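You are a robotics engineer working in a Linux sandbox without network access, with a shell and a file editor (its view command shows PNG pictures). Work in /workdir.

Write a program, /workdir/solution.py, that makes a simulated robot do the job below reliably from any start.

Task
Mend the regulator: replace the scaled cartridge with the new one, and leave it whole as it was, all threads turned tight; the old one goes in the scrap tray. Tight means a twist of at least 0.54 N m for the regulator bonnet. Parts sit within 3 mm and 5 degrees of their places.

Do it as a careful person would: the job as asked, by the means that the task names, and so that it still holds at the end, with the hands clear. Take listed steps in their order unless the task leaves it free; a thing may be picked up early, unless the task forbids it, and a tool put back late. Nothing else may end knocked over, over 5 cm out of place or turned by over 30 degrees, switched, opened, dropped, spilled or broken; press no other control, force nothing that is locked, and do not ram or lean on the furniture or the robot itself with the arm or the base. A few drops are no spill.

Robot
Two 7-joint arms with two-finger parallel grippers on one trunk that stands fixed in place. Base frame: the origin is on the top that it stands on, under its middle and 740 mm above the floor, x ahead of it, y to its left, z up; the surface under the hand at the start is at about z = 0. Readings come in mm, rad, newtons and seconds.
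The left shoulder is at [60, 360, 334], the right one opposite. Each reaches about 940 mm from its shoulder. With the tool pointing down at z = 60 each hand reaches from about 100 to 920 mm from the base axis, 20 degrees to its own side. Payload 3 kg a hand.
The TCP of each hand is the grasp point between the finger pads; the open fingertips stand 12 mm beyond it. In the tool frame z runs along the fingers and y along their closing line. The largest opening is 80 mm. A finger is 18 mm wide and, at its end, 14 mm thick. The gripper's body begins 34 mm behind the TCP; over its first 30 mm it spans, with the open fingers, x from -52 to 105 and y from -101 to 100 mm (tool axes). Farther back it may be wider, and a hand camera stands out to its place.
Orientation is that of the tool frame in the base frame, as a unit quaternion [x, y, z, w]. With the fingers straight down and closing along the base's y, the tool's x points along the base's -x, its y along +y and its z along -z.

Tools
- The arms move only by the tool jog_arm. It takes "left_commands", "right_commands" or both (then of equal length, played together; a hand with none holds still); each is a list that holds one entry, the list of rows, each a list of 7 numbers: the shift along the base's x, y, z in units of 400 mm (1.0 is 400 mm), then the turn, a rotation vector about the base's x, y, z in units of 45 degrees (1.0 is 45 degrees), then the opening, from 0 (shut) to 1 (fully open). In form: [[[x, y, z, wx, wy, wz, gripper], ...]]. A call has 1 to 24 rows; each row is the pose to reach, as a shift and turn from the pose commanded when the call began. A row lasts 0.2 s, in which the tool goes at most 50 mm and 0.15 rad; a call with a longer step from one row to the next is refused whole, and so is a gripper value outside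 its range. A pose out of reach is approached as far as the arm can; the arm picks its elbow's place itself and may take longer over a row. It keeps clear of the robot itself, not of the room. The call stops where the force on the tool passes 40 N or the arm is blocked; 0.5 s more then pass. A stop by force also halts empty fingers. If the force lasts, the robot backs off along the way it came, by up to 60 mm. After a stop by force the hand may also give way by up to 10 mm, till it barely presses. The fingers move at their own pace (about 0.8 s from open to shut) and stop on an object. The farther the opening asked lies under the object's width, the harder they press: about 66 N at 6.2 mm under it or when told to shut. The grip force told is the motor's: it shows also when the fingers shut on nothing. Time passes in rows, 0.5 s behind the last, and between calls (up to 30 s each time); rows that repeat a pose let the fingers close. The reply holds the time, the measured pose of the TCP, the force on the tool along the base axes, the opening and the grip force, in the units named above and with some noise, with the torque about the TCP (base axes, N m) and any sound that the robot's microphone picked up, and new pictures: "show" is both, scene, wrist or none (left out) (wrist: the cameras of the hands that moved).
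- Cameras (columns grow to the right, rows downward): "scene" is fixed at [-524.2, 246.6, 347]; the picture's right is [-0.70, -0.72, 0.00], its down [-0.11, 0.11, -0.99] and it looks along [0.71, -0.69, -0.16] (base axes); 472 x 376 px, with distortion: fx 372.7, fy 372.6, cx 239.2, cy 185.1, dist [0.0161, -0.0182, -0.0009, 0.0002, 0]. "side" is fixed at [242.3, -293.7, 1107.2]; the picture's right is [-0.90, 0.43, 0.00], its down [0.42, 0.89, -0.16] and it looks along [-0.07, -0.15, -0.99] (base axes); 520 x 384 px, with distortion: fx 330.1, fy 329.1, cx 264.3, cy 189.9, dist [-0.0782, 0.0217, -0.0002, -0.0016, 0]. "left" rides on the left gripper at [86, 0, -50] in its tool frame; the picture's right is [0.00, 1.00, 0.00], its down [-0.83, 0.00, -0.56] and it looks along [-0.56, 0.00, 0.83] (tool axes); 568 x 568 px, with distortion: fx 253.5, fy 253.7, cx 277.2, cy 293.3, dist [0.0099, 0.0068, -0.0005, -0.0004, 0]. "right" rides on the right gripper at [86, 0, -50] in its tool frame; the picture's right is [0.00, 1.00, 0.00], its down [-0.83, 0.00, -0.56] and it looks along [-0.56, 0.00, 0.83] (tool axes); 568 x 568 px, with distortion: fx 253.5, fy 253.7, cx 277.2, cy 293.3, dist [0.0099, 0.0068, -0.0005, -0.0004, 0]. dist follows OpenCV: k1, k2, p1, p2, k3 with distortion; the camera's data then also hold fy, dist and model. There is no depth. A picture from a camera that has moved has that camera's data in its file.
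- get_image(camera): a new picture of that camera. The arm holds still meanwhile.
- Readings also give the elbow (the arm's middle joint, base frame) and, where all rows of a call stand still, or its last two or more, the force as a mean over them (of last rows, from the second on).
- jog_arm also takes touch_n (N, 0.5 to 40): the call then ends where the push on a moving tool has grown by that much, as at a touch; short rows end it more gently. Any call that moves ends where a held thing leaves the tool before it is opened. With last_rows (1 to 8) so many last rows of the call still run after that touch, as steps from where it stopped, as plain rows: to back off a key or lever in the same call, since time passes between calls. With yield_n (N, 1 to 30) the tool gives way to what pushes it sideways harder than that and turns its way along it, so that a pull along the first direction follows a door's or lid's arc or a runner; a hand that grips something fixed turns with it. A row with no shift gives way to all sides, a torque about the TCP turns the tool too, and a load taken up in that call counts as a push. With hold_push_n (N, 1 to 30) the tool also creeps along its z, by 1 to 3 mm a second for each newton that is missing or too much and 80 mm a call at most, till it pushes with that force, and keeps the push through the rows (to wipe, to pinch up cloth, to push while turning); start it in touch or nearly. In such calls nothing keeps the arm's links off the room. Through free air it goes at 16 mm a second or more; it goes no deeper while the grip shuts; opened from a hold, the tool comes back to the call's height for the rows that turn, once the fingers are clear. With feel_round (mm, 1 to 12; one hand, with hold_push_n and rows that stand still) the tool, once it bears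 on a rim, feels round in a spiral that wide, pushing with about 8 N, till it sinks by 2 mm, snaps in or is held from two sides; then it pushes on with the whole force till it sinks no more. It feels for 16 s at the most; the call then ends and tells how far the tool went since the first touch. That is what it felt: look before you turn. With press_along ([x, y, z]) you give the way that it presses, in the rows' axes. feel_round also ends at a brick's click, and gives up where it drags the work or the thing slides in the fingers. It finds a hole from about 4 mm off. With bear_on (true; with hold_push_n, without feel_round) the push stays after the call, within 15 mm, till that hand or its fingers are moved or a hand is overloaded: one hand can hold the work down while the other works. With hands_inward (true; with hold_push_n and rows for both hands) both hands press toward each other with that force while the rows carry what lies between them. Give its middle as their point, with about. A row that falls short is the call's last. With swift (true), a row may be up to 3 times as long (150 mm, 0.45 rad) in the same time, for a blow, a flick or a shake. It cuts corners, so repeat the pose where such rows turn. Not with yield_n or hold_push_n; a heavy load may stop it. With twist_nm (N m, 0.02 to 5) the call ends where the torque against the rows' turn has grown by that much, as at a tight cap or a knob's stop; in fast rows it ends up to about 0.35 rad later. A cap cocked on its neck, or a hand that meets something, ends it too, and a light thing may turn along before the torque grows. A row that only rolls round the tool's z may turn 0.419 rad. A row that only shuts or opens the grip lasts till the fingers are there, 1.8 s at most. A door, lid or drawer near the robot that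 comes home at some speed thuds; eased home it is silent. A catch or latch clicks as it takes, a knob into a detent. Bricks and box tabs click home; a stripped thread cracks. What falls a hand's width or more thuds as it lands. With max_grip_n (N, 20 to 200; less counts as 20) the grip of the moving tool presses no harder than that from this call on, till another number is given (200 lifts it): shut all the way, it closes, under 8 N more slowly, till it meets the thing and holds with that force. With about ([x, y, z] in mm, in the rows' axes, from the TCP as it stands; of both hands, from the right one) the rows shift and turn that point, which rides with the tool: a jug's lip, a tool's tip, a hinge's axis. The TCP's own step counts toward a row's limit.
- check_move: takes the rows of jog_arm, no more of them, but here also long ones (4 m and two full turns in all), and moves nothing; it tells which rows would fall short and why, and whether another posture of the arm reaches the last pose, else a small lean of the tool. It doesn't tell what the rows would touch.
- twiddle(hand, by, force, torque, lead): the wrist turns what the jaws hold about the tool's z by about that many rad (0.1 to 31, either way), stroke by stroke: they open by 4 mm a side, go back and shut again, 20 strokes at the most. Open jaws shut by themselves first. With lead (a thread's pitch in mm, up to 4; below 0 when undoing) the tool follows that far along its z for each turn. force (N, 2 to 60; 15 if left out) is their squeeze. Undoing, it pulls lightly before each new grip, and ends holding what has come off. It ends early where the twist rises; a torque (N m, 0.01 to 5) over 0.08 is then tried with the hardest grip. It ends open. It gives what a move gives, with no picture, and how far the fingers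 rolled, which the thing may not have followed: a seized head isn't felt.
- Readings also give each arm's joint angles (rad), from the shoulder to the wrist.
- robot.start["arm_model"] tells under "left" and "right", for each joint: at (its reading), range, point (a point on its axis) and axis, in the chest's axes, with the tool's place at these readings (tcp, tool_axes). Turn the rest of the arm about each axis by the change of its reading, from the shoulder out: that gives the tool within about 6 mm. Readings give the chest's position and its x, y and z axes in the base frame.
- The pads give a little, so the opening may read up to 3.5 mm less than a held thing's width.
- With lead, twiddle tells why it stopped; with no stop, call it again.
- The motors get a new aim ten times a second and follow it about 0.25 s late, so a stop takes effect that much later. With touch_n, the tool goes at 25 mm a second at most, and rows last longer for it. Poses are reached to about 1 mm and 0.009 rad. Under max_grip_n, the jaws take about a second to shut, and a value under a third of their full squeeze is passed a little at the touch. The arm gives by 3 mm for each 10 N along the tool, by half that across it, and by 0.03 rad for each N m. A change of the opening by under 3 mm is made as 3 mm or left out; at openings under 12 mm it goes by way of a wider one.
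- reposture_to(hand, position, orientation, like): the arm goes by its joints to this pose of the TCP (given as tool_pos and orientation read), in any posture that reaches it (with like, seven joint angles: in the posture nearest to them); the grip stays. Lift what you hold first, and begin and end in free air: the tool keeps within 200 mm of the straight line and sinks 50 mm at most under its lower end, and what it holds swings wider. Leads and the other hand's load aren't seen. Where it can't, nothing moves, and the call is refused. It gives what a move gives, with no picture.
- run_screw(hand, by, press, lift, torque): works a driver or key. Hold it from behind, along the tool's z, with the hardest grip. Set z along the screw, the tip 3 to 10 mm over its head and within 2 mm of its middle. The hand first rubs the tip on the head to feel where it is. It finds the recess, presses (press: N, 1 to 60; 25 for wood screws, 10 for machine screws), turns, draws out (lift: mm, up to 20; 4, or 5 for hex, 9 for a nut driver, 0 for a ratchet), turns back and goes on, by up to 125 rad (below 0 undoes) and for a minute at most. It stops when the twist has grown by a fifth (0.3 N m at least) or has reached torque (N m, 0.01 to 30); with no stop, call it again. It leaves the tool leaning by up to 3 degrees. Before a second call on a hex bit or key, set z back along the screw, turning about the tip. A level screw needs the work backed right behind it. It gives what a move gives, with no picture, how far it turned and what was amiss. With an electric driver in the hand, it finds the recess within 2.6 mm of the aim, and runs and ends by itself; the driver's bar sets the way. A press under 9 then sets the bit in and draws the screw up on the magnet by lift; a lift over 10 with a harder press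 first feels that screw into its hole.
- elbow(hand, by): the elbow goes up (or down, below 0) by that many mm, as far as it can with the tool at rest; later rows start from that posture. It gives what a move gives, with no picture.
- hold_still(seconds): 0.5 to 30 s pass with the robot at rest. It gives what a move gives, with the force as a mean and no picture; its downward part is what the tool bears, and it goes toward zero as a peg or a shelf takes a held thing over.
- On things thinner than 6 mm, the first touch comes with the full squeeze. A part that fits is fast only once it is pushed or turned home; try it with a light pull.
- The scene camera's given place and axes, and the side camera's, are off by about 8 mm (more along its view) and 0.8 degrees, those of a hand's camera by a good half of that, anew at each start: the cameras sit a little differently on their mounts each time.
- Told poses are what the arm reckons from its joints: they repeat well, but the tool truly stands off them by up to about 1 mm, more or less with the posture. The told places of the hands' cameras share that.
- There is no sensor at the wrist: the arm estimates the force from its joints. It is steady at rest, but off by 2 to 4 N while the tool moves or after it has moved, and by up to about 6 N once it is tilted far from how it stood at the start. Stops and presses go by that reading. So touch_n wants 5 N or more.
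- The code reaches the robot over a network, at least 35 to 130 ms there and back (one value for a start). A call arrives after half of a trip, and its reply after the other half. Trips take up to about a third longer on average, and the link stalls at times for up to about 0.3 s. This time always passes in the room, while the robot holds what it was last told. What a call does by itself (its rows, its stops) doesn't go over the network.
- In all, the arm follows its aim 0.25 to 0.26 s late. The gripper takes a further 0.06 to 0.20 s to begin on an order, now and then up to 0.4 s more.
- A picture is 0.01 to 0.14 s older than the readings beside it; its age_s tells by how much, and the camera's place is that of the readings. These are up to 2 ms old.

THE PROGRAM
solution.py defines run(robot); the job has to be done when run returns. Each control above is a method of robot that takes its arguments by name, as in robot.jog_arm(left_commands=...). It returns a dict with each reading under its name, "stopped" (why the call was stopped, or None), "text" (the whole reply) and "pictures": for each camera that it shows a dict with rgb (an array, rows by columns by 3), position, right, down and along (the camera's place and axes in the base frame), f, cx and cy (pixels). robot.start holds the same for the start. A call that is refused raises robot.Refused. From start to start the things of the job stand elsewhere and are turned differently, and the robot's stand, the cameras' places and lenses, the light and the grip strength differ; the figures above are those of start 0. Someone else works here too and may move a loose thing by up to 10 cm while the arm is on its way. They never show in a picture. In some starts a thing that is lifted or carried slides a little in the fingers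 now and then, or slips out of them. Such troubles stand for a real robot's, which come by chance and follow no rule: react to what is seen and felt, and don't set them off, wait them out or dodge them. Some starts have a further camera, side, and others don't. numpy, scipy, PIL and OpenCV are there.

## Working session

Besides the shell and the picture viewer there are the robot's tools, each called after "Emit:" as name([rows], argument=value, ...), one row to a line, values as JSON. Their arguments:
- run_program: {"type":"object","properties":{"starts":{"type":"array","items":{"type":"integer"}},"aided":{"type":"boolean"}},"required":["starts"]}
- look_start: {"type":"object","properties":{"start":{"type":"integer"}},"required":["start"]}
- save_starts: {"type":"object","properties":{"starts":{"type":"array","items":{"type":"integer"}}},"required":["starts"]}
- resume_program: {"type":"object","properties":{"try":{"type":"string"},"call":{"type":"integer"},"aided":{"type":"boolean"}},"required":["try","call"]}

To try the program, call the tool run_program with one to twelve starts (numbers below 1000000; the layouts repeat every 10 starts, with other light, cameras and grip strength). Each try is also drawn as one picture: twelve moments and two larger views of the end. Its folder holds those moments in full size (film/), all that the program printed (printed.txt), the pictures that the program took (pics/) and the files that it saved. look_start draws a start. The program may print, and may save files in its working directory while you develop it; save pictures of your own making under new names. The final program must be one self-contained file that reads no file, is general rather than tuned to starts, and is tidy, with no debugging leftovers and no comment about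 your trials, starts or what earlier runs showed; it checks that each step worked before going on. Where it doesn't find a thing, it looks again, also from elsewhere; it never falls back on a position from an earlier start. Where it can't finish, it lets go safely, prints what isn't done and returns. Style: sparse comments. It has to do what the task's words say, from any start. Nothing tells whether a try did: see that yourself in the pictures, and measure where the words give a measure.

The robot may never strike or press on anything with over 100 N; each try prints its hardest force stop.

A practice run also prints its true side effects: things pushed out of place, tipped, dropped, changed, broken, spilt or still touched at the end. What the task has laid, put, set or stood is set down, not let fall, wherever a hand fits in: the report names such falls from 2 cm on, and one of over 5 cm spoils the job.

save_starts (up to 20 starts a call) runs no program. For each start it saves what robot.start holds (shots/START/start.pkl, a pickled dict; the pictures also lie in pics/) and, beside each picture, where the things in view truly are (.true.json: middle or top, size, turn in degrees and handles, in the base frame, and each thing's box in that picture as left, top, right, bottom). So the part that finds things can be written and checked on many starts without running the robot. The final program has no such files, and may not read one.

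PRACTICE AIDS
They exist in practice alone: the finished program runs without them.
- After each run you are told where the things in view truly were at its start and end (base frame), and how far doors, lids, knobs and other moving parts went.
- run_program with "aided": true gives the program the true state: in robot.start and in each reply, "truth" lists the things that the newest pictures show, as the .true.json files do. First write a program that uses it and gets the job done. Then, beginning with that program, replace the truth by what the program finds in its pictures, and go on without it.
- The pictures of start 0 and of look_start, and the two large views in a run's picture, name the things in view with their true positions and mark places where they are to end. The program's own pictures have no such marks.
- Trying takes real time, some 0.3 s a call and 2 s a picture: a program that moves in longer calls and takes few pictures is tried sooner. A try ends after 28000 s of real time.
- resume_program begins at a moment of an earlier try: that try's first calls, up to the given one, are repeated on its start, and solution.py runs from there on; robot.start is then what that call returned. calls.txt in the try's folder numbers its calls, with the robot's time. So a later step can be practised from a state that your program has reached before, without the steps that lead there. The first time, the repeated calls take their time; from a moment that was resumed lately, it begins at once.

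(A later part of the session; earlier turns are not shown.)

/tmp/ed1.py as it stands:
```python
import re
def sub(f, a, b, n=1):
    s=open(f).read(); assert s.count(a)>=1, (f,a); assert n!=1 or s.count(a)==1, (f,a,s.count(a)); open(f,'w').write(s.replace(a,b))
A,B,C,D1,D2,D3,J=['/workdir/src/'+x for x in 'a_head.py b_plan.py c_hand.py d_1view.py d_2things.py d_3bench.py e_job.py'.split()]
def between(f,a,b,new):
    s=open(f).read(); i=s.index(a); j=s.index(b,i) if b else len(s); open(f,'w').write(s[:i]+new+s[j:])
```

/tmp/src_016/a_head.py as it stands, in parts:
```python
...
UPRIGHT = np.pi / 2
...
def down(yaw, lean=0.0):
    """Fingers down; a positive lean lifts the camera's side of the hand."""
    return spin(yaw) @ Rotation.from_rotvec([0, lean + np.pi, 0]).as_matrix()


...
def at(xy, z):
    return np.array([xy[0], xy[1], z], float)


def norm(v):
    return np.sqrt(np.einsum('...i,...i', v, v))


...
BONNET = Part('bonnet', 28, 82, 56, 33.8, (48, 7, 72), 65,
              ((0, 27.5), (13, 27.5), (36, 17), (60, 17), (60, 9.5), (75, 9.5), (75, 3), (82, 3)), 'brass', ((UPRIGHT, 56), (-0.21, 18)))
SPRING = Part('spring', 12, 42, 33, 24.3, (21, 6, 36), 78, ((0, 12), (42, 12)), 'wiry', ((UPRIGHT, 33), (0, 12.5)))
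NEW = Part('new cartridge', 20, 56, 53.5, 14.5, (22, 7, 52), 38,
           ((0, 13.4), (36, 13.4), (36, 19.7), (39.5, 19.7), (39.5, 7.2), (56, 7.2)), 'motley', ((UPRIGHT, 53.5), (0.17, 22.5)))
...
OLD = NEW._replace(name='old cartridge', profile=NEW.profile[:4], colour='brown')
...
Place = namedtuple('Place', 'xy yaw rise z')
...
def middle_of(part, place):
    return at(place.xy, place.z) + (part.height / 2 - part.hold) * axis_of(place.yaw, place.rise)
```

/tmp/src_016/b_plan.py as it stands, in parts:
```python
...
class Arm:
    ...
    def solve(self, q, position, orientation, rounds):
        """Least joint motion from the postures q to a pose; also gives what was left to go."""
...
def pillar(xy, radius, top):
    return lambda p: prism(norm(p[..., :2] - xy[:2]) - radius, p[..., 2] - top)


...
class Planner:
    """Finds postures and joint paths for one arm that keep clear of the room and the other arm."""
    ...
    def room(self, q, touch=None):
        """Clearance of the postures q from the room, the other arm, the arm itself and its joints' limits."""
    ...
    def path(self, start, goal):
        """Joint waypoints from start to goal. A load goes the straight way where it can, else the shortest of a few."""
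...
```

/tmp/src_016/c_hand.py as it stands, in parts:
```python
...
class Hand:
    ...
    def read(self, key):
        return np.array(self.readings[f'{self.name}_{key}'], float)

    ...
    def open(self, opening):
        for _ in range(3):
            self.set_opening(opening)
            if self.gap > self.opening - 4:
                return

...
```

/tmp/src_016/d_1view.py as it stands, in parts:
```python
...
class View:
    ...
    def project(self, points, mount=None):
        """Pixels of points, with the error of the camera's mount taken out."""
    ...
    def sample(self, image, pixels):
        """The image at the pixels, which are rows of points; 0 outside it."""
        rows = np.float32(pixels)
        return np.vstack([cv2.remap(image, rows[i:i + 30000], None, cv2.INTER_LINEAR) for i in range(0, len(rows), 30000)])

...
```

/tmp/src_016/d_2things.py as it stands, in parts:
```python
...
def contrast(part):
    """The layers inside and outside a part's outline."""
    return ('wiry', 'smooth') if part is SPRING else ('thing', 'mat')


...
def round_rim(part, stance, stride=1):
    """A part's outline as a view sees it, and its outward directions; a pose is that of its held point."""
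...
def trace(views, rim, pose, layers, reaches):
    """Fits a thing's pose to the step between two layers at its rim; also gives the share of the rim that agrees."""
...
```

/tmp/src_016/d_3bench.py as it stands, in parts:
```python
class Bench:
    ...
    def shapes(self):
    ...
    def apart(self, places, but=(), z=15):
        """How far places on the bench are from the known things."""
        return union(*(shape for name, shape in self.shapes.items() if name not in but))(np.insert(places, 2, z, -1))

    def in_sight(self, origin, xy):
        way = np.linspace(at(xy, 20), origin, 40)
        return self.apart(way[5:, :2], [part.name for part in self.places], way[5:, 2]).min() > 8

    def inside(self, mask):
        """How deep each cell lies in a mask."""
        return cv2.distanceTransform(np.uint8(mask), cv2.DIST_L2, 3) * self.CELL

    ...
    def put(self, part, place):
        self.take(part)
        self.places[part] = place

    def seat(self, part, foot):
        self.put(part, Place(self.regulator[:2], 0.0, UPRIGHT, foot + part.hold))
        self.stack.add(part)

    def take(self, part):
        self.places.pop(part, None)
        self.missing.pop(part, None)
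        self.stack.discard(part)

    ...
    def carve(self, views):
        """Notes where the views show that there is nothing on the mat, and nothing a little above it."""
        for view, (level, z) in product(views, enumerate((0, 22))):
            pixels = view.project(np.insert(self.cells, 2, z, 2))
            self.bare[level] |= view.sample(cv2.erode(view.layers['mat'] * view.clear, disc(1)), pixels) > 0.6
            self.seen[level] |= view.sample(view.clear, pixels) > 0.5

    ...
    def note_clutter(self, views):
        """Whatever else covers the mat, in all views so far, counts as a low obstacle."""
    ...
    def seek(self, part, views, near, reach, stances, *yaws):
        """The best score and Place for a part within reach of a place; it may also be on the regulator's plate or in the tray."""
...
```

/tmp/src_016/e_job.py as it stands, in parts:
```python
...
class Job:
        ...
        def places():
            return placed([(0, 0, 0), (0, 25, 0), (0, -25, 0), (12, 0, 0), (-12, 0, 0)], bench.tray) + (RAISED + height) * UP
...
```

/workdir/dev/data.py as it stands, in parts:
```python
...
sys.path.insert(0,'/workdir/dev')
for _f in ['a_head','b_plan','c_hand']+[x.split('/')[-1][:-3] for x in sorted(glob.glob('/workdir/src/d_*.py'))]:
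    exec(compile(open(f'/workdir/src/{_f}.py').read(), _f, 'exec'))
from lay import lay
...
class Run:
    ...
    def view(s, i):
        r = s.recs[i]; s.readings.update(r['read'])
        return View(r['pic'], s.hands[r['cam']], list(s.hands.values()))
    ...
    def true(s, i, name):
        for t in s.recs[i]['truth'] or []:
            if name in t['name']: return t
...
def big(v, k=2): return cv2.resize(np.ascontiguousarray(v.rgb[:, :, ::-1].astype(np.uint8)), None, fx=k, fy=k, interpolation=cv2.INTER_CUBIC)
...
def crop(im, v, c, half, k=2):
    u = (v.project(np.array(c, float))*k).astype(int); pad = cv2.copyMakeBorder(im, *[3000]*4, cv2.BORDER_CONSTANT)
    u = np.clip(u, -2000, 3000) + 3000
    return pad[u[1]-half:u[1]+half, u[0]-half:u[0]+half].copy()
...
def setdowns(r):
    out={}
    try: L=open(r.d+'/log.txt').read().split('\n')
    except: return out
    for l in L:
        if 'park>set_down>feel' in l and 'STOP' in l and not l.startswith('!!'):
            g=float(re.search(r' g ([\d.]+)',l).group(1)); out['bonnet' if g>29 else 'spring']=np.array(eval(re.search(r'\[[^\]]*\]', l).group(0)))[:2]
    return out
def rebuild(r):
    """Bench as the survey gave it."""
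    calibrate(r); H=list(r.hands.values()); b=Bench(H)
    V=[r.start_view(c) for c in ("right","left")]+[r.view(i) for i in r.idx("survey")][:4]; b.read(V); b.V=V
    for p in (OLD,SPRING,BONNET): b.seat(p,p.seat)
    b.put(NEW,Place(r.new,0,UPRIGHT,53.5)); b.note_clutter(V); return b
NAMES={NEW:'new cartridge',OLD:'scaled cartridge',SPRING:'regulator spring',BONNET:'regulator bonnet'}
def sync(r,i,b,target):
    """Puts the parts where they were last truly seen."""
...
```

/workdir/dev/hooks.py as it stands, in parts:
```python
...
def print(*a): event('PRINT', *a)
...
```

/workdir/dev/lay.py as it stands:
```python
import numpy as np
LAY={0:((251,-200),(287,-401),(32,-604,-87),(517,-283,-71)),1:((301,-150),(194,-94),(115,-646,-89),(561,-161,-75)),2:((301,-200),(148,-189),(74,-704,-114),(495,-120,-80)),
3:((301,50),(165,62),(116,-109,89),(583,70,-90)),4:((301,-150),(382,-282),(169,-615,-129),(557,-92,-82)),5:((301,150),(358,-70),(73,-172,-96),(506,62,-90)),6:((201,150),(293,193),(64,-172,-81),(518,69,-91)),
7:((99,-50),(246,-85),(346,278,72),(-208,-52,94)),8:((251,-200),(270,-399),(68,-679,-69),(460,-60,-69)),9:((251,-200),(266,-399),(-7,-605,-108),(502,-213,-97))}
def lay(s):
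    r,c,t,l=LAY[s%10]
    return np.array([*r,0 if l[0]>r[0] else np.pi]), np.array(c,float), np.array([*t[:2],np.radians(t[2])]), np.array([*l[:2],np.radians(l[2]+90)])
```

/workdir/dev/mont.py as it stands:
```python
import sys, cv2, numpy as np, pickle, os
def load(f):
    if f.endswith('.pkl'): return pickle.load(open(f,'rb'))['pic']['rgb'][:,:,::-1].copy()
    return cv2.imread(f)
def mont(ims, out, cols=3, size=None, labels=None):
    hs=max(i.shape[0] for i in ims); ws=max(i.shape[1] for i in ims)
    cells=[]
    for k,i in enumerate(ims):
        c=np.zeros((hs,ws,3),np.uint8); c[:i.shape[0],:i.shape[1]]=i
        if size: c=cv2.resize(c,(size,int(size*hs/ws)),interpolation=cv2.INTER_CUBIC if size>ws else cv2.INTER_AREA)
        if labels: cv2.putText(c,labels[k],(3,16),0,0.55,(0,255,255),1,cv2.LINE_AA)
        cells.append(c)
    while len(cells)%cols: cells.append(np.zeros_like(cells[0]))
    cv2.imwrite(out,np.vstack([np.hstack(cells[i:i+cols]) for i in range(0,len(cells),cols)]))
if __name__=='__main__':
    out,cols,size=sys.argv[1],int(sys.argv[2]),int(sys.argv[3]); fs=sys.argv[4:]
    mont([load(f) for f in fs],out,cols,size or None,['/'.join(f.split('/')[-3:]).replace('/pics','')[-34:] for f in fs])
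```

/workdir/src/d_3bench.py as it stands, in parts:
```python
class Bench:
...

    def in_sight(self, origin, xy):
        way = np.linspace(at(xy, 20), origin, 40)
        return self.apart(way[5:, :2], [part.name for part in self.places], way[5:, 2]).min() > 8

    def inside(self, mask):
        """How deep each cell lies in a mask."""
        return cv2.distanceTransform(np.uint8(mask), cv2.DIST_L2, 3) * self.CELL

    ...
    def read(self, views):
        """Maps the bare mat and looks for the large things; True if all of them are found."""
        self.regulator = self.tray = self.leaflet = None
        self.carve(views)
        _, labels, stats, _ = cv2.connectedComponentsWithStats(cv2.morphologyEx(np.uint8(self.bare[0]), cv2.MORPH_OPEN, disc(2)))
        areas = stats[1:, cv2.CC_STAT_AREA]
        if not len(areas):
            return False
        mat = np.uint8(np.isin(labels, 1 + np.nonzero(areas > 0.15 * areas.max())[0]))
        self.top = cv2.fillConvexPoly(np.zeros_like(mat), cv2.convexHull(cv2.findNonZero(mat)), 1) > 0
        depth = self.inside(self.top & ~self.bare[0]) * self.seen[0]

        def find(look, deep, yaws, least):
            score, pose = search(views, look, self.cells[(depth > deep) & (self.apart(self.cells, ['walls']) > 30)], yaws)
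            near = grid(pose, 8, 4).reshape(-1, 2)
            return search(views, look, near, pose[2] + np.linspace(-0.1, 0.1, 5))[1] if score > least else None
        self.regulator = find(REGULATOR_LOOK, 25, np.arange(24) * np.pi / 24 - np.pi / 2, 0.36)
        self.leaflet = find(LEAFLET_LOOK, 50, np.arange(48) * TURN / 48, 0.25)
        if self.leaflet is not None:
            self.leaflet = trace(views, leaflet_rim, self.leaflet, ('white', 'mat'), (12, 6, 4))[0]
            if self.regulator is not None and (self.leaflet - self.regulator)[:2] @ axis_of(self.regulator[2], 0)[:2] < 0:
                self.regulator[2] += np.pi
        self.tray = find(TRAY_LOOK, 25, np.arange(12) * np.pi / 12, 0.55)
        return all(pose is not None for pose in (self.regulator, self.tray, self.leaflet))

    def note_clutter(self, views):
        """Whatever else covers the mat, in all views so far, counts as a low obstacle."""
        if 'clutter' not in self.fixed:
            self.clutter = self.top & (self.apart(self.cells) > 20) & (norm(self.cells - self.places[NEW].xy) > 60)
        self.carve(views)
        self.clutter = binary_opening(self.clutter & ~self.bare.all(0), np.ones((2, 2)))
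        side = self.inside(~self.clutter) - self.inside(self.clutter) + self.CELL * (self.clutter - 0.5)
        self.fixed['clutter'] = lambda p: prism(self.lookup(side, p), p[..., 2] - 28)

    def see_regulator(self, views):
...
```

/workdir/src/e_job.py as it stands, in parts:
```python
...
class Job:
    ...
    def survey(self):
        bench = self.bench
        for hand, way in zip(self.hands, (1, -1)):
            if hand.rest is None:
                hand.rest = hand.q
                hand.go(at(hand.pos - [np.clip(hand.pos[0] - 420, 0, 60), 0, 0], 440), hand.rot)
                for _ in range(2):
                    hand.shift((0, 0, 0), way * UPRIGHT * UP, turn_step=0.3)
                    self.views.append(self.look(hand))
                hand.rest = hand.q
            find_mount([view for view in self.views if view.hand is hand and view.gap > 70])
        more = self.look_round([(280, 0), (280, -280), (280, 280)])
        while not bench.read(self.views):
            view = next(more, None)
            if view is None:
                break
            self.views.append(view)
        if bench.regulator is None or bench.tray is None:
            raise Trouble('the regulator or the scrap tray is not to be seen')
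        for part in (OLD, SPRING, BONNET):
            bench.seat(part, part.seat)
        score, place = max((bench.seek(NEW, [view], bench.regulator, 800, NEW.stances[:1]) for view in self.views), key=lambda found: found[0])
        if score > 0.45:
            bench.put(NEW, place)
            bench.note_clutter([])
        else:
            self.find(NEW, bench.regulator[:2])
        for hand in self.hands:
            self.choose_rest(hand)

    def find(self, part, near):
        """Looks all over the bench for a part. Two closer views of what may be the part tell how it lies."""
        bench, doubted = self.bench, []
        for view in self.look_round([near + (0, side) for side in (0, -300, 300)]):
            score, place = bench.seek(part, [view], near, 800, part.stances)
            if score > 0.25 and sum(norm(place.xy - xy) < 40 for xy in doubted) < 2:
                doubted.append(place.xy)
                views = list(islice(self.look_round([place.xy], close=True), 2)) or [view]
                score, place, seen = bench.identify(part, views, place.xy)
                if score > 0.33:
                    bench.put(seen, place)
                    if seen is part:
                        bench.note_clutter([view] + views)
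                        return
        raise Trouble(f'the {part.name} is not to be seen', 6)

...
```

```bash
cd /workdir; grep -n '!!' runs/016_start64/log.txt | cut -c1-200; echo; grep -n -B6 -A30 'not where it was' runs/016_start64/log.txt | sed -E 's/ +/ /g' | cut -c1-170 | head -70; echo; grep -n -B12 -A10 'way down is not clear' runs/016_start67/log.txt | sed -E 's/ +/ /g' | cut -c1-190
```

```text
197:!! 152 TROUBLE the spring is not where it was
286:!! 207 TROUBLE the bonnet has been moved
373:!! END t681 calls 285 cpu 65

191-149 fetch>lift>pick>approach>visit>travel l t370 [238.4, -155.4, 215.8] y-113.7 F [2.2, -1.1, 1.0] T 0.13 g 48.0 dev 0.04 
192-150 fetch>lift>pick>approach>visit>travel l t372 [207.3, -155.1, 215.9] y-60.3 F [1.0, -1.1, -0.9] T 0.02 g 48.0 dev 0.00 
193-151 fetch>lift>pick>approach>visit>travel l t374 [176.5, -152.7, 215.0] y-6.8 F [2.1, -0.6, -0.1] T 0.05 g 48.0 dev 0.04 
194-152 fit_spring>fit>fetch>lift>pick>approach PIC p12 
195- # find_part spring 0.14 [ 236.68 -124.46 0. 1.57]
196- # find_part spring 0.13 [ 260.68 -152.46 0. 1.57]
197:!! 152 TROUBLE the spring is not where it was
198- # station l [ 46.68 -152.46 400. ] yaw 0.00 lean 0.00 sweep 0.0 room 26
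199-153 fit>recall>find>visit>travel l t377 cpu2.2 [196.0, -155.5, 308.4] y9.9 F [0.7, -1.1, -1.1] T -0.05 g 48.0 dev 0.02 
200-154 fit>recall>find>visit>travel l t379 [208.0, -129.1, 408.0] y27.8 F [0.3, -0.5, -0.5] T 0.0 g 48.0 dev 0.04 
201-155 fit>recall>find>visit>travel l t380 [122.6, -184.2, 406.6] y10.4 F [1.6, 0.5, -0.7] T 0.05 g 48.0 dev 0.05 
202-156 fit>recall>find>visit>travel l t381 [29.9, -211.3, 470.6] y-4.6 F [1.8, -1.3, -0.9] T -0.08 g 48.0 dev 0.03 
203-157 fit>recall>find>visit>travel l t382 [46.4, -152.5, 399.8] y0.2 F [0.9, -1.7, 0.1] T 0.01 g 48.0 dev 0.02 
204-158 fit_spring>fit>recall>find PIC p13 
205- # find_part spring 0.24 [ 177.68 -154.46 0. 1.57]
206- # find_part spring 0.00 None
207- # station l [ 176.68 -282.46 400. ] yaw 1.57 lean 0.00 sweep 0.0 room 31
208-159 fit>recall>find>visit>travel l t386 cpu1.6 [70.2, -180.0, 424.8] y-54.8 F [0.1, -0.6, -0.5] T 0.01 g 48.0 dev 0.02 
209-160 fit>recall>find>visit>travel l t388 [97.1, -206.3, 436.7] y-109.1 F [1.1, 0.2, -0.5] T -0.02 g 48.0 dev 0.03 
210-161 fit>recall>find>visit>travel l t390 [125.0, -232.6, 436.6] y-162.8 F [0.3, -0.4, 0.3] T -0.02 g 48.0 dev 0.03 
211-162 fit>recall>find>visit>travel l t392 [152.5, -258.6, 423.6] y143.2 F [-0.5, 0.2, 0.5] T -0.07 g 48.0 dev 0.03 
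212-163 fit>recall>find>visit>travel l t394 [176.6, -282.3, 400.4] y89.8 F [1.4, 0.1, -0.1] T -0.03 g 48.0 dev 0.03 
213-164 fit_spring>fit>recall>find PIC p14 
214- # find_part spring 0.40 [ 177.68 -148.46 0. 1.57]
215- # find_part spring 0.00 None
216- # station l [ 122.68 -148.46 250. ] yaw 0.00 lean 0.00 sweep 0.0 room 7
217- # station r [ 122.68 -148.46 250. ] yaw 0.00 lean 0.00 sweep 0.0 room 2
218- # station l [ 47.68 -148.46 400. ] yaw 0.00 lean 0.00 sweep 0.0 room 24
219-165 fit>recall>find>visit>travel l t399 cpu2.4 [151.2, -258.3, 421.9] y143.3 F [2.0, -0.9, -0.6] T -0.07 g 48.0 dev 0.03 
220-166 fit>recall>find>visit>travel l t401 [124.9, -232.0, 434.5] y-163.0 F [2.1, -0.7, 0.5] T -0.04 g 48.0 dev 0.03 
221-167 fit>recall>find>visit>travel l t403 [97.5, -204.1, 435.2] y-109.3 F [3.5, -2.1, 0.1] T 0.0 g 48.0 dev 0.03 
222-168 fit>recall>find>visit>travel l t405 [71.3, -176.7, 423.7] y-55.1 F [0.0, -1.3, -0.2] T 0.12 g 48.0 dev 0.02 
223-169 fit>recall>find>visit>travel l t407 [47.6, -148.2, 399.8] y0.1 F [2.1, -1.1, 0.2] T 0.05 g 48.0 dev 0.02 
224-170 fit_spring>fit>recall>find PIC p15 
225- # station l [ 177.68 -203.46 250. ] yaw 1.57 lean 0.00 sweep 0.0 room 10
226- # station r [ 177.68 -203.46 250. ] yaw 0.00 lean 0.00 sweep 0.0 room -inf
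227- # station l [ 177.68 -278.46 400. ] yaw 1.57 lean 0.00 sweep 0.0 room 32

158-130 fetch>lift>pick>approach>feel l t277 [98.9, -50.1, 91.4] y125.2 F [-2.0, -0.9, 1.2] T 0.06 g 38.9 
159-131 scrap_old>fetch>lift>pick>grip l t279 [99.0, -50.0, 91.4] y125.3 F [-1.2, -0.3, 2.0] T 0.1 g 14.7 
160-132 scrap_old>fetch>lift>pick l t283 [99.5, -50.2, 133.9] y125.2 F [-0.5, -0.2, -0.8] T 0.07 g 14.7 
161-133 fetch>lift>pick>rise>go l t285 [98.9, -49.3, 215.0] y125.2 F [-1.3, 0.0, 0.9] T 0.0 g 14.7 
162-134 scrap_old>visit>travel l t287 cpu1.0 [175.3, 54.7, 171.0] y149.6 F [-0.8, -0.3, -0.4] T -0.1 g 14.7 dev 0.01 
163-135 scrap_old>visit>travel l t288 [204.5, 146.5, 181.3] y171.6 F [-1.5, 2.0, 1.3] T 0.29 g 14.7 dev 0.02 
164-136 scrap_old>visit>travel l t290 [233.0, 185.1, 166.3] y-129.5 F [-0.7, 2.2, 1.4] T 0.24 g 14.7 dev 0.01 
165-137 scrap_old>visit>travel l t291 [278.0, 219.6, 175.9] y-79.6 F [-1.1, 1.3, 1.1] T 0.25 g 14.7 dev 0.05 
166-138 scrap_old>visit>travel l t293 [290.1, 233.3, 180.7] y-38.4 F [-0.8, 0.3, 1.3] T 0.14 g 14.7 dev 0.05 
167-139 scrap_old>visit>travel l t294 [340.5, 256.7, 214.5] y3.6 F [-0.8, -0.9, -1.6] T 0.01 g 14.7 dev 0.07 
168-140 scrap_old PIC p09 
169- # see_tray None [344. 276. 2.83]
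170:!! 140 TROUBLE the way down is not clear
171- # station l [368. -56. 53.5] yaw -0.47 lean 0.00 sweep 0.0 room 53
172-141 recover>park>visit>travel l t298 cpu1.5 [357.8, 141.5, 197.9] y-17.6 F [-1.3, 0.2, -0.6] T 0.11 g 14.7 dev 0.06 
173-142 recover>park>visit>travel l t299 [336.4, -15.4, 211.4] y-40.6 F [-0.4, 1.2, -0.6] T -0.05 g 14.7 dev 0.04 
174-143 recover>park>visit>travel l t300 [367.8, -56.4, 215.4] y-26.8 F [-1.3, 0.1, -0.9] T -0.02 g 14.7 dev 0.02 
175-144 recover>park PIC p10 
176-145 recover>park>set_down>descend>go l t307 [368.4, -56.2, 71.5] y-26.8 F [-0.7, -0.9, -0.5] T 0.05 g 14.7 
177-146 recover>park>set_down>feel l t312 [368.5, -55.6, 53.4] y-26.8 F [-0.5, -1.5, -0.6] T 0.06 g 14.7 
178-147 recover>park>set_down>feel l t314 [368.6, -56.0, 53.2] y-26.9 F [-0.8, -1.1, 1.3] T 0.05 g 14.7 STOP
179-148 recover>park>set_down>release>open l t315 [368.6, -56.0, 53.1] y-26.9 F [-0.6, -1.1, 0.5] T 0.06 g 38.9 
180-149 recover>park>rise>go l t317 [368.2, -56.0, 214.9] y-26.8 F [-1.5, 0.3, 0.2] T 0.01 g 38.9 
```

```bash
cd /workdir; cat > /tmp/d6.py <<'EOF'
import sys; sys.path.insert(0,'/workdir/dev')
from data import *
r=Run('/workdir/runs/016_start64',30); b=rebuild(r); c=np.array((177,-152,21.)); ims=[]
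print(b.regulator, r.reg)
for p in (OLD,SPRING,BONNET): b.take(p)
b.seat(NEW,38)
for i in (11,12,13):
    v=r.view(i); print(b.seek(SPRING,[v],c[:2],136,SPRING.stances[:1]))
    ims.append(crop(big(v,4),v,c,160,4))
    for k in ('wiry','unknown','ground'): ims.append(crop(cv2.cvtColor(cv2.resize(np.uint8(v.layers[k]*255),None,fx=4,fy=4),cv2.COLOR_GRAY2BGR),v,c,160,4))
m=np.dstack([b.top*80,b.bare[0]*120,b.clutter*255]).astype(np.uint8)[::-1,::-1][40:200,10:240]
mont(ims,'/workdir/view/a.png',4); a=cv2.imread('/workdir/view/a.png'); m=cv2.resize(m,None,fx=4,fy=4,interpolation=0); m=cv2.copyMakeBorder(m,0,0,0,a.shape[1]-m.shape[1],0)
cv2.imwrite('/workdir/view/a.png',np.vstack([a,m]))
EOF
python3 /tmp/d6.py; grep -n 'station' runs/016_start67/log.txt | sed -n 1,40p | cut -c1-150; grep -n 'read\|see_tray' runs/016_start67/log.txt | cut -c1-200
```

```text
[ 296. -148.    0.] [ 301 -150    0]
(np.float32(0.1389234), Place(xy=array([ 237., -128.]), yaw=np.float64(0.0), rise=1.5707963267948966, z=np.float64(33.0)))
(np.float32(0.24344558), Place(xy=array([ 178., -154.]), yaw=np.float64(0.0), rise=1.5707963267948966, z=np.float64(33.0)))
(np.float32(0.40079364), Place(xy=array([ 177., -148.]), yaw=np.float64(0.0), rise=1.5707963267948966, z=np.float64(33.0)))
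25:   # station r [ 96. -48. 121.] yaw -2.63 lean 0.00 sweep 2.6 room -4
26:   # station l [ 96. -48. 121.] yaw 2.73 lean 0.00 sweep 2.6 room -4
27:   # station r [ 96. -48. 121.] yaw 2.75 lean 0.00 sweep 1.8 room 17
28:   # station l [ 96. -48. 121.] yaw 2.73 lean 0.00 sweep 1.8 room 20
29:   # station r [ 96. -48. 121.] yaw 2.88 lean 0.00 sweep 1.2 room 20
30:   # station l [ 96. -48. 121.] yaw 2.69 lean 0.00 sweep 1.2 room 28
123:   # station l [288.  56.  56.] yaw -2.60 lean 0.00 sweep 0.0 room 67
131:   # station l [ 99.02 -50.11 111.  ] yaw -3.03 lean 0.00 sweep 0.0 room 35
132:   # station l [ 99.02 -50.11 111.  ] yaw 3.24 lean 0.00 sweep 0.0 room 35
141:   # station l [ 320. -216.   33.] yaw 2.72 lean 0.00 sweep 0.0 room 81
150:   # station l [ 99.02 -50.11  91.5 ] yaw 2.19 lean 0.00 sweep 0.0 room 20
151:   # station l [348. 280.  58.] yaw 0.37 lean 0.00 sweep 0.0 room 24
152:   # station l [340.33 256.21  58.  ] yaw 0.06 lean 0.00 sweep 0.0 room 25
171:   # station l [368.  -56.   53.5] yaw -0.47 lean 0.00 sweep 0.0 room 53
181:   # station l [368.51 -55.95  53.5 ] yaw -0.48 lean 0.00 sweep 0.0 room 52
182:   # station l [344. 276.  58.] yaw 0.95 lean 0.00 sweep 0.0 room 22
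183:   # station l [336.33 252.21  58.  ] yaw 0.44 lean 0.00 sweep 0.0 room 24
184:   # station l [351.67 299.79  58.  ] yaw -0.17 lean 0.00 sweep 0.0 room 21
185:   # station l [332.58 279.68  58.  ] yaw 0.30 lean 0.00 sweep 0.0 room 15
186:   # station l [355.42 272.32  58.  ] yaw 1.03 lean 0.00 sweep 0.0 room 30
209:   # station l [247.  -82.   53.5] yaw -0.61 lean 0.00 sweep 0.0 room 38
210:   # station l [ 99.02 -50.11  91.5 ] yaw 2.18 lean 0.00 sweep 0.0 room 20
239:   # station l [ 99.02 -50.11 106.  ] yaw 2.20 lean 0.00 sweep 0.0 room 32
248:   # station l [ 320.41 -216.25   33.  ] yaw 2.55 lean 0.00 sweep 0.0 room 57
249:   # station l [ 99.02 -50.11 111.  ] yaw 2.24 lean 0.00 sweep 0.0 room 36
272:   # station l [ 99.02 -50.11 132.  ] yaw 2.51 lean 0.00 sweep 0.0 room 48
279:   # station l [288.74  57.05  56.  ] yaw -3.29 lean 0.00 sweep 0.0 room 28
280:   # station l [ 99.02 -50.11 127.  ] yaw 2.53 lean 0.00 sweep 0.0 room 47
12:   # read True [ 96.   -48.     3.19] [348.   280.     2.83] [-211.88  -47.95    3.2 ]
169:   # see_tray None [344.   276.     2.83]
203:   # see_tray None [344.  276.    2.7]
```

View /workdir/view/a.png

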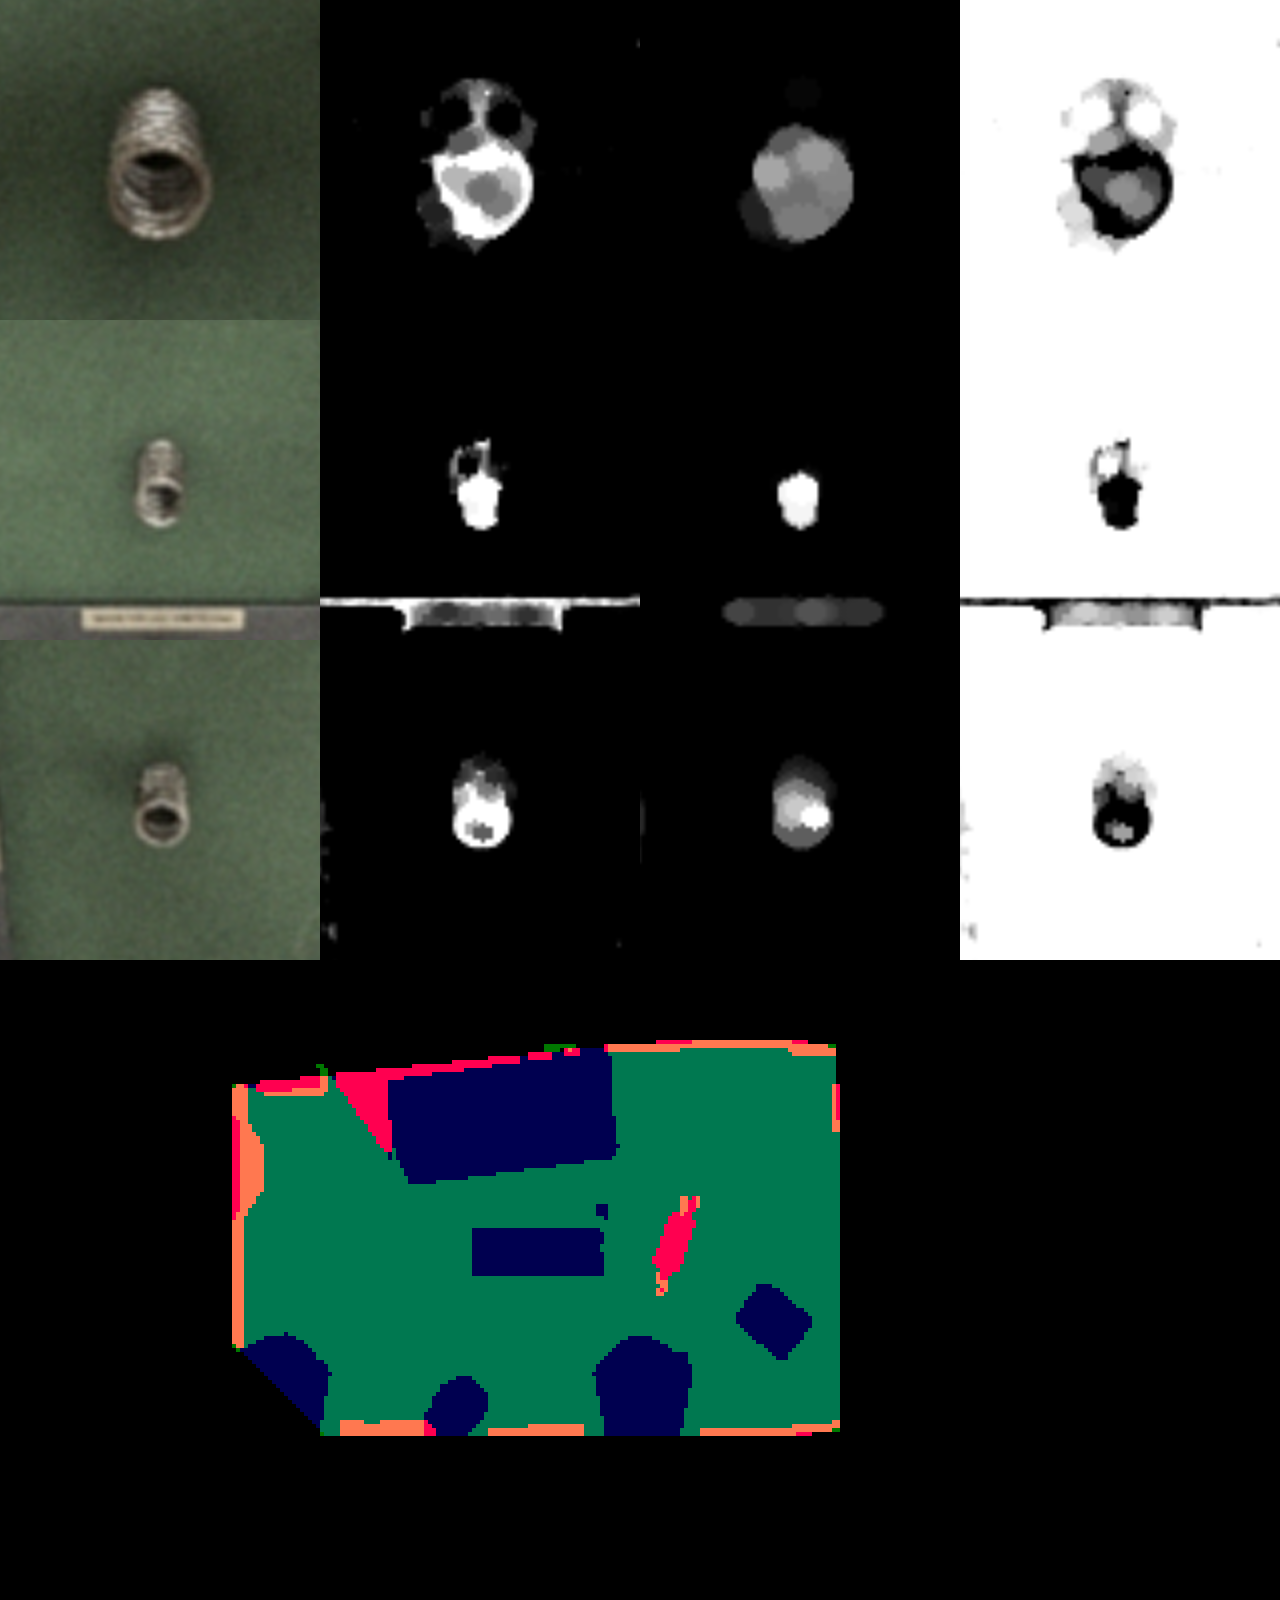

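```bash
cd /workdir; ls runs | cut -c1-3 | uniq -c; cat > /tmp/e1.py <<'EOF'
# list the pictures in which a loose part's true place is known
import sys; sys.path.insert(0,'/workdir/dev')
from data import *
import collections
out=[]
for d in sorted(glob.glob('/workdir/runs/01[1-6]_*')):
    try: r=Run(d,45)
    except Exception as e: print(d,e); continue
    sd=setdowns(r); n=collections.Counter()
    for i,rec in enumerate(r.recs):
        w=rec['who']
        if not ('find' in w or 'approach' in w): continue
        if rec['truth']:
            for p,nm in NAMES.items():
                t=r.true(i,nm)
                if t and t['centre'][2]<48 and norm(np.array(t['centre'][:2])-r.reg[:2])>30:
                    out.append((d,i,p.name,np.array(t['centre']),t['tilt'],'find' if 'find' in w else 'appr')); n[p.name]+=1
        elif 'fit_spring' in w and 'spring' in sd:
            out.append((d,i,'spring',at(sd['spring'],21),0,'find' if 'find' in w else 'appr')); n['s?']+=1
    print(d[-11:],len(r.recs),dict(n))
pickle.dump(out,open('/tmp/cases.pkl','wb')); print(len(out))
EOF
python3 /tmp/e1.py
```

```text
      1 002
      1 003
      1 004
      1 005
      1 006
      1 007
      1 008
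      1 009
      9 010
     12 011
     12 012
     12 013
     12 014
     12 015
     12 016
011_start22 8 {}
011_start23 21 {}
011_start24 20 {}
011_start25 14 {}
011_start26 21 {}
011_start27 20 {}
011_start28 23 {}
011_start29 14 {}
011_start30 20 {}
011_start31 24 {}
011_start33 21 {}
011_start37 22 {}
012_start22 39 {'new cartridge': 18, 'old cartridge': 18, 'spring': 9, 'bonnet': 18}
012_start25 39 {'new cartridge': 18, 'spring': 15, 'bonnet': 18, 'old cartridge': 17}
012_start40 8 {'new cartridge': 2}
012_start41 18 {}
012_start42 45 {'new cartridge': 24, 'old cartridge': 24, 'spring': 23, 'bonnet': 24}
012_start43 37 {'new cartridge': 21, 'old cartridge': 21, 'spring': 21, 'bonnet': 21}
012_start44 18 {}
012_start45 45 {'new cartridge': 24, 'old cartridge': 24, 'bonnet': 24}
012_start46 21 {'new cartridge': 9, 'old cartridge': 9, 'spring': 1, 'bonnet': 9}
012_start47 44 {'new cartridge': 24, 'old cartridge': 11, 'spring': 23, 'bonnet': 24}
012_start48 17 {}
012_start49 39 {'new cartridge': 25, 'old cartridge': 25, 'spring': 25, 'bonnet': 25}
013_start22 15 {'new cartridge': 2, 'old cartridge': 6, 'spring': 4, 'bonnet': 6}
013_start25 15 {'new cartridge': 2, 'old cartridge': 6, 'bonnet': 6, 'spring': 2}
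013_start40 21 {'new cartridge': 2, 'old cartridge': 12, 'spring': 6, 'bonnet': 12}
013_start41 15 {'new cartridge': 2, 'old cartridge': 6, 'spring': 4, 'bonnet': 6}
013_start42 15 {'new cartridge': 2, 'old cartridge': 6, 'bonnet': 6, 'spring': 2}
013_start43 19 {'new cartridge': 11, 'old cartridge': 11, 'spring': 9, 'bonnet': 11}
013_start44 15 {'new cartridge': 2, 'old cartridge': 3, 'spring': 4, 'bonnet': 6}
013_start45 15 {'new cartridge': 2, 'old cartridge': 6, 'bonnet': 6, 'spring': 2}
013_start46 15 {'new cartridge': 2, 'old cartridge': 6, 'spring': 4, 'bonnet': 6}
013_start47 15 {'new cartridge': 2, 'old cartridge': 3, 'spring': 4, 'bonnet': 6}
013_start48 17 {'new cartridge': 2, 'old cartridge': 6, 'bonnet': 6, 'spring': 2}
013_start49 17 {'new cartridge': 2, 'old cartridge': 3, 'spring': 6, 'bonnet': 8}
014_start25 45 {'new cartridge': 2, 'old cartridge': 36, 'bonnet': 36, 'spring': 34}
014_start40 15 {'new cartridge': 2, 'old cartridge': 6, 'spring': 3, 'bonnet': 6}
014_start43 45 {'new cartridge': 2, 'old cartridge': 36, 'bonnet': 36, 'spring': 34}
014_start48 16 {'new cartridge': 2, 'old cartridge': 6, 'spring': 4, 'bonnet': 6}
014_start50 15 {'new cartridge': 2, 'old cartridge': 6, 'spring': 3, 'bonnet': 6}
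014_start51 15 {'new cartridge': 2, 'bonnet': 6, 'old cartridge': 1, 'spring': 2}
014_start52 15 {'new cartridge': 2, 'old cartridge': 6, 'spring': 4, 'bonnet': 6}
014_start54 44 {'new cartridge': 35, 'old cartridge': 35, 'bonnet': 35, 'spring': 33}
014_start55 15 {'new cartridge': 2, 'old cartridge': 6, 'bonnet': 6, 'spring': 2}
014_start56 15 {'new cartridge': 2, 'old cartridge': 6, 'spring': 4, 'bonnet': 6}
014_start57 15 {'new cartridge': 2, 'spring': 4, 'bonnet': 6, 'old cartridge': 1}
014_start59 20 {'new cartridge': 7, 'old cartridge': 5, 'bonnet': 11, 'spring': 5}
015_start25 27 {'new cartridge': 20, 'bonnet': 20, 'spring': 11, 'old cartridge': 4}
015_start40 38 {'new cartridge': 32, 'bonnet': 32}
015_start41 45 {'new cartridge': 37, 'spring': 37, 'bonnet': 37}
015_start42 30 {'new cartridge': 24, 'bonnet': 24, 'spring': 20, 'old cartridge': 18}
015_start43 45 {'new cartridge': 37, 'bonnet': 37, 'spring': 34, 'old cartridge': 31}
015_start44 45 {'new cartridge': 8, 'bonnet': 13, 'old cartridge': 6, 'spring': 5}
015_start45 45 {'new cartridge': 14, 'old cartridge': 34, 'spring': 15, 'bonnet': 34}
015_start46 37 {'new cartridge': 12, 'spring': 20, 'bonnet': 27, 'old cartridge': 20}
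015_start47 34 {'new cartridge': 18, 'bonnet': 27, 'spring': 24, 'old cartridge': 14}
015_start48 45 {'new cartridge': 8, 'bonnet': 36, 'spring': 22, 'old cartridge': 29}
015_start49 21 {'new cartridge': 14, 'spring': 12, 'bonnet': 14}
015_start54 45 {'new cartridge': 15, 'spring': 33, 'bonnet': 37, 'old cartridge': 34}
016_start60 20 {'s?': 2}
016_start61 15 {'s?': 2}
016_start62 15 {'s?': 2}
016_start63 15 {'s?': 2}
016_start64 22 {'s?': 7}
016_start65 17 {'s?': 2}
016_start66 15 {'s?': 2}
016_start67 19 {'s?': 2}
016_start68 45 {'s?': 33}
016_start69 15 {'s?': 2}
016_start70 23 {'s?': 10}
016_start71 15 {'s?': 2}
2413
```

```bash
cd /workdir; python3 - <<'EOF'
s=open('dev/data.py').read()
s=s.replace("""for _f in ['a_head','b_plan','c_hand']+[x.split('/')[-1][:-3] for x in sorted(glob.glob('/workdir/src/d_*.py'))]:
    exec(compile(open(f'/workdir/src/{_f}.py').read(), _f, 'exec'))""","""import os
SRC=os.environ.get('SRC','/workdir/src')
for _f in ['a_head','b_plan','c_hand']+[x.split('/')[-1][:-3] for x in sorted(glob.glob(SRC+'/d_*.py'))]:
    exec(compile(open(f'{SRC}/{_f}.py').read(), _f, 'exec'))""")
open('dev/data.py','w').write(s)
EOF
cat > /tmp/e2.py <<'EOF'
# true and false scores for a part: e2.py PART OUT [most per run]
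import sys; sys.path.insert(0,'/workdir/dev')
from data import *
cv2.setNumThreads(1)
part=next(p for p in NAMES if p.name.startswith(sys.argv[1])); most=int(sys.argv[3]) if len(sys.argv)>3 else 4
C=[c for c in pickle.load(open('/tmp/cases.pkl','rb')) if c[2]==part.name and not '012_' in c[0]]
res={}
for d in sorted({c[0] for c in C}):
    cs=[c for c in C if c[0]==d]
    r=Run(d,45); b=rebuild(r)
    if '016_start68' in d: cs=[(*c[:3],np.array((371,236,21.)),*c[4:]) for c in cs if c[1] in (14,15,17,19)]
    if '016_start70' in d: cs=cs[:2]
    ap=[c for c in cs if c[5]=='appr'][:2]; fi=[c for c in cs if c[5]=='find']
    cs=ap+[fi[k] for k in sorted(set(np.linspace(0,len(fi)-1,min(len(fi),most)).astype(int)))]
    for _,i,_,c,tilt,kind in cs:
        if r.recs[i]['truth']: sync(r,i,b,part)
        else:
            for p in NAMES: b.take(p)
            b.seat(NEW,38); b.put(OLD,Place(b.tray[:2],0,UPRIGHT,58))
            if 'bonnet' in setdowns(r): b.put(BONNET,Place(setdowns(r)['bonnet'],0,UPRIGHT,56))
        v=r.view(i); up=tilt<20
        t0=time.process_time()
        s,p=b.seek(part,[v],c[:2],40,part.stances)
        err=e2=np.nan; right=False
        if p:
            right=(p.rise==UPRIGHT)==up; err=norm((middle_of(part,p)-c)[:2])
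            pose,sh=trace([v],round_rim(part,p[2:]),np.r_[p.xy,p.yaw],contrast(part),(5,3,2))
            e2=norm((middle_of(part,p._replace(xy=pose[:2],yaw=pose[2]))-c)[:2])
        vis=v.sample(v.clear,v.project(c[None,None]))[0,0]
        f=(0,None)
        if kind=='find':
            v=r.view(i); b.fixed['x']=pillar(c,part.height/2+18,part.height+4)
            f=b.seek(part,[v],c[:2],800,part.stances); b.fixed.pop('x')
        res[d[-11:],i]=dict(s=float(s),err=err,e2=e2,right=right,f=float(f[0]),fp=f[1],up=up,kind=kind,vis=vis,c=c,t=time.process_time()-t0)
pickle.dump({k:{a:(tuple(x) if a=='fp' and x else x) for a,x in v.items()} for k,v in res.items()},open(sys.argv[2],'wb'))
EOF
cat > /tmp/e3.py <<'EOF'
import sys,pickle,numpy as np
np.set_printoptions(precision=2,suppress=True,linewidth=200)
for f in sys.argv[1:]:
    R=pickle.load(open(f,'rb')); print(f)
    for kind in ('appr','find'):
        for up in (True,False):
            V=[v for v in R.values() if v['kind']==kind and v['up']==up and v['vis']>0.9]
            if V: print('  ',kind,'U' if up else 'L',len(V),'score',np.percentile([v['s'] for v in V],[0,10,25,50,90]),'right %.2f'%np.mean([v['right'] for v in V]),'err',np.nanpercentile([v['e2'] for v in V if v['right']] or [0],[50,90,100]))
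    F=[v['f'] for v in R.values() if v['kind']=='find']
    if F: print('   false',len(F),np.percentile(F,[50,75,90,95,100]),'t',np.mean([v['t'] for v in R.values()]).round(1))
EOF
cat > /tmp/p1.py <<'EOF'
exec(open('/tmp/ed1.py').read())
between(D3,"    def in_sight(","    def inside(",'''    def in_sight(self, origin, places):
        way = np.linspace(np.insert(places, 2, 20, -1), origin, 40)[5:]
        return self.apart(way[..., :2], [part.name for part in self.places], way[..., 2]).min(0) > 8

''')
between(D3,"    def note_clutter(","        self.carve(views)\n        self.clutter = binary",'''    def note_clutter(self, views):
        """Whatever else is seen to cover the mat, in all views so far, counts as a low obstacle."""
        if self.clutter is None:
            unknown = (self.inside(self.top) > 30) & (self.apart(self.cells) > 20) & (norm(self.cells - self.places[NEW].xy) > 60)
            cells, self.clutter = self.cells[unknown], np.zeros_like(unknown)
            for view in views:
                shown = view.sample(view.clear, view.project(np.insert(cells, 2, 0, 1))[:, None])[:, 0] > 0.5
                self.clutter[unknown] |= shown & self.in_sight(view.origin, cells)
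''')
sub(J,"bench.note_clutter([])","bench.note_clutter(self.views)")
sub(J,"bench.note_clutter([view] + views)","bench.note_clutter([view] + views)")
EOF
python3 /tmp/p1.py; cp -r src /tmp/src_a
export OMP_NUM_THREADS=1 OPENBLAS_NUM_THREADS=1
(SRC=/tmp/src_016 python3 /tmp/e2.py spring /tmp/s_016.pkl > /tmp/o1 2>&1 &) ; time SRC=/tmp/src_a python3 /tmp/e2.py spring /tmp/s_a.pkl; cat /tmp/o1
```

```text
Still running in the background as job /tmp/bash_jobs.1000/1a31bf3c5353 (pid 9213).
```

```bash
cd /workdir; grep -n -B6 -A6 '^!!.*40' runs/016_start65/log.txt | sed -E 's/ +/ /g' | cut -c1-190 | head -40; cat > /tmp/d7.py <<'EOF'
import sys; sys.path.insert(0,'/workdir/dev')
from data import *
r=Run('/workdir/runs/016_start67',12); b=rebuild(r)
for p in NAMES:
    if p is not NEW: b.take(p)
b.tray=np.array([344,276,2.83])
r.view(8); h,o=r.hands['left'],r.hands['right']
P=Planner(h.arm,b.shapes,(o.arm,o.q),14.7,True)
q=h.q[None]
for z in np.linspace(215,76,5):
    q,_=h.arm.solve(q,at((340.3,256.2),z),down(0.06),4)
    balls=h.arm.balls(q,14.7)
    print(z,P.room(q,['tray']),np.minimum(q-h.arm.low,h.arm.high-q).min(1), {n:round(float((s(balls)-h.arm.radius)[:,h.arm.link>1].min())) for n,s in b.shapes.items()})
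EOF
SRC=/tmp/src_016 python3 /tmp/d7.py
```

```text
82-65 take_bonnet_off>unscrew>rise>go r t163 [300.3, 150.0, 214.8] y-85.5 F [1.2, -0.6, -3.6] T 0.09 g 34.0 
83- # station r [240. -72. 56.] yaw 1.89 lean 0.00 sweep 0.0 room 39
84-66 take_bonnet_off>park>visit>travel r t166 [236.5, 53.0, 280.5] y-164.5 F [-0.9, 1.5, -1.4] T -0.1 g 34.0 dev 0.04 
85-67 take_bonnet_off>park>visit>travel r t168 [239.7, -72.1, 215.1] y108.4 F [-0.7, 0.6, -1.4] T 0.0 g 34.0 dev 0.06 
86-68 take_bonnet_off>park PIC p07 
87-69 take_bonnet_off>park>set_down>descend>go r t175 [239.7, -72.3, 74.2] y108.0 F [-0.5, 0.5, 0.2] T 0.24 g 34.0 
88:!! 70 et_off>park>set_down>feel stopped in row 23 (right hand): the force on the tool passed its limit at 40 N (the readings are from after the stop); the command
89-70 take_bonnet_off>park>set_down>feel r t180 [240.1, -71.8, 57.1] y108.0 F [-0.6, 0.0, -1.2] T 0.11 g 34.0 STOP
90-71 ke_bonnet_off>park>set_down>release>open r t182 [240.1, -71.8, 57.1] y108.0 F [0.0, 0.5, -0.1] T 0.09 g 58.0 
91-72 take_bonnet_off>park>rise>go r t183 [239.4, -72.2, 214.8] y108.0 F [1.0, -0.2, -1.8] T -0.08 g 58.0 
92- # station r [300.91 150.22 111. ] yaw 2.78 lean 0.00 sweep 0.0 room 57
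93- # station r [300.91 150.22 111. ] yaw 2.79 lean 0.00 sweep 0.0 room 57
94-73 take_spring_out>lift>pick>approach>open r t186 cpu1.4 [239.4, -72.1, 215.3] y108.0 F [0.6, -0.5, -1.3] T -0.1 g 48.1 
215.0 [25.77] [0.14] {'stand': 38, 'clutter': 193, 'new cartridge': 319, 'regulator': 294, 'walls': 134, 'tray': 130, 'leaflet': 148}
180.25 [21.97] [0.11] {'stand': 34, 'clutter': 170, 'new cartridge': 297, 'regulator': 271, 'walls': 151, 'tray': 95, 'leaflet': 158}
145.5 [14.33] [0.11] {'stand': 26, 'clutter': 151, 'new cartridge': 278, 'regulator': 251, 'walls': 167, 'tray': 60, 'leaflet': 176}
110.75 [5.22] [0.12] {'stand': 17, 'clutter': 135, 'new cartridge': 262, 'regulator': 234, 'walls': 183, 'tray': 26, 'leaflet': 200}
76.0 [-1.21] [0.15] {'stand': 11, 'clutter': 105, 'new cartridge': 249, 'regulator': 220, 'walls': 207, 'tray': 12, 'leaflet': 224}
```

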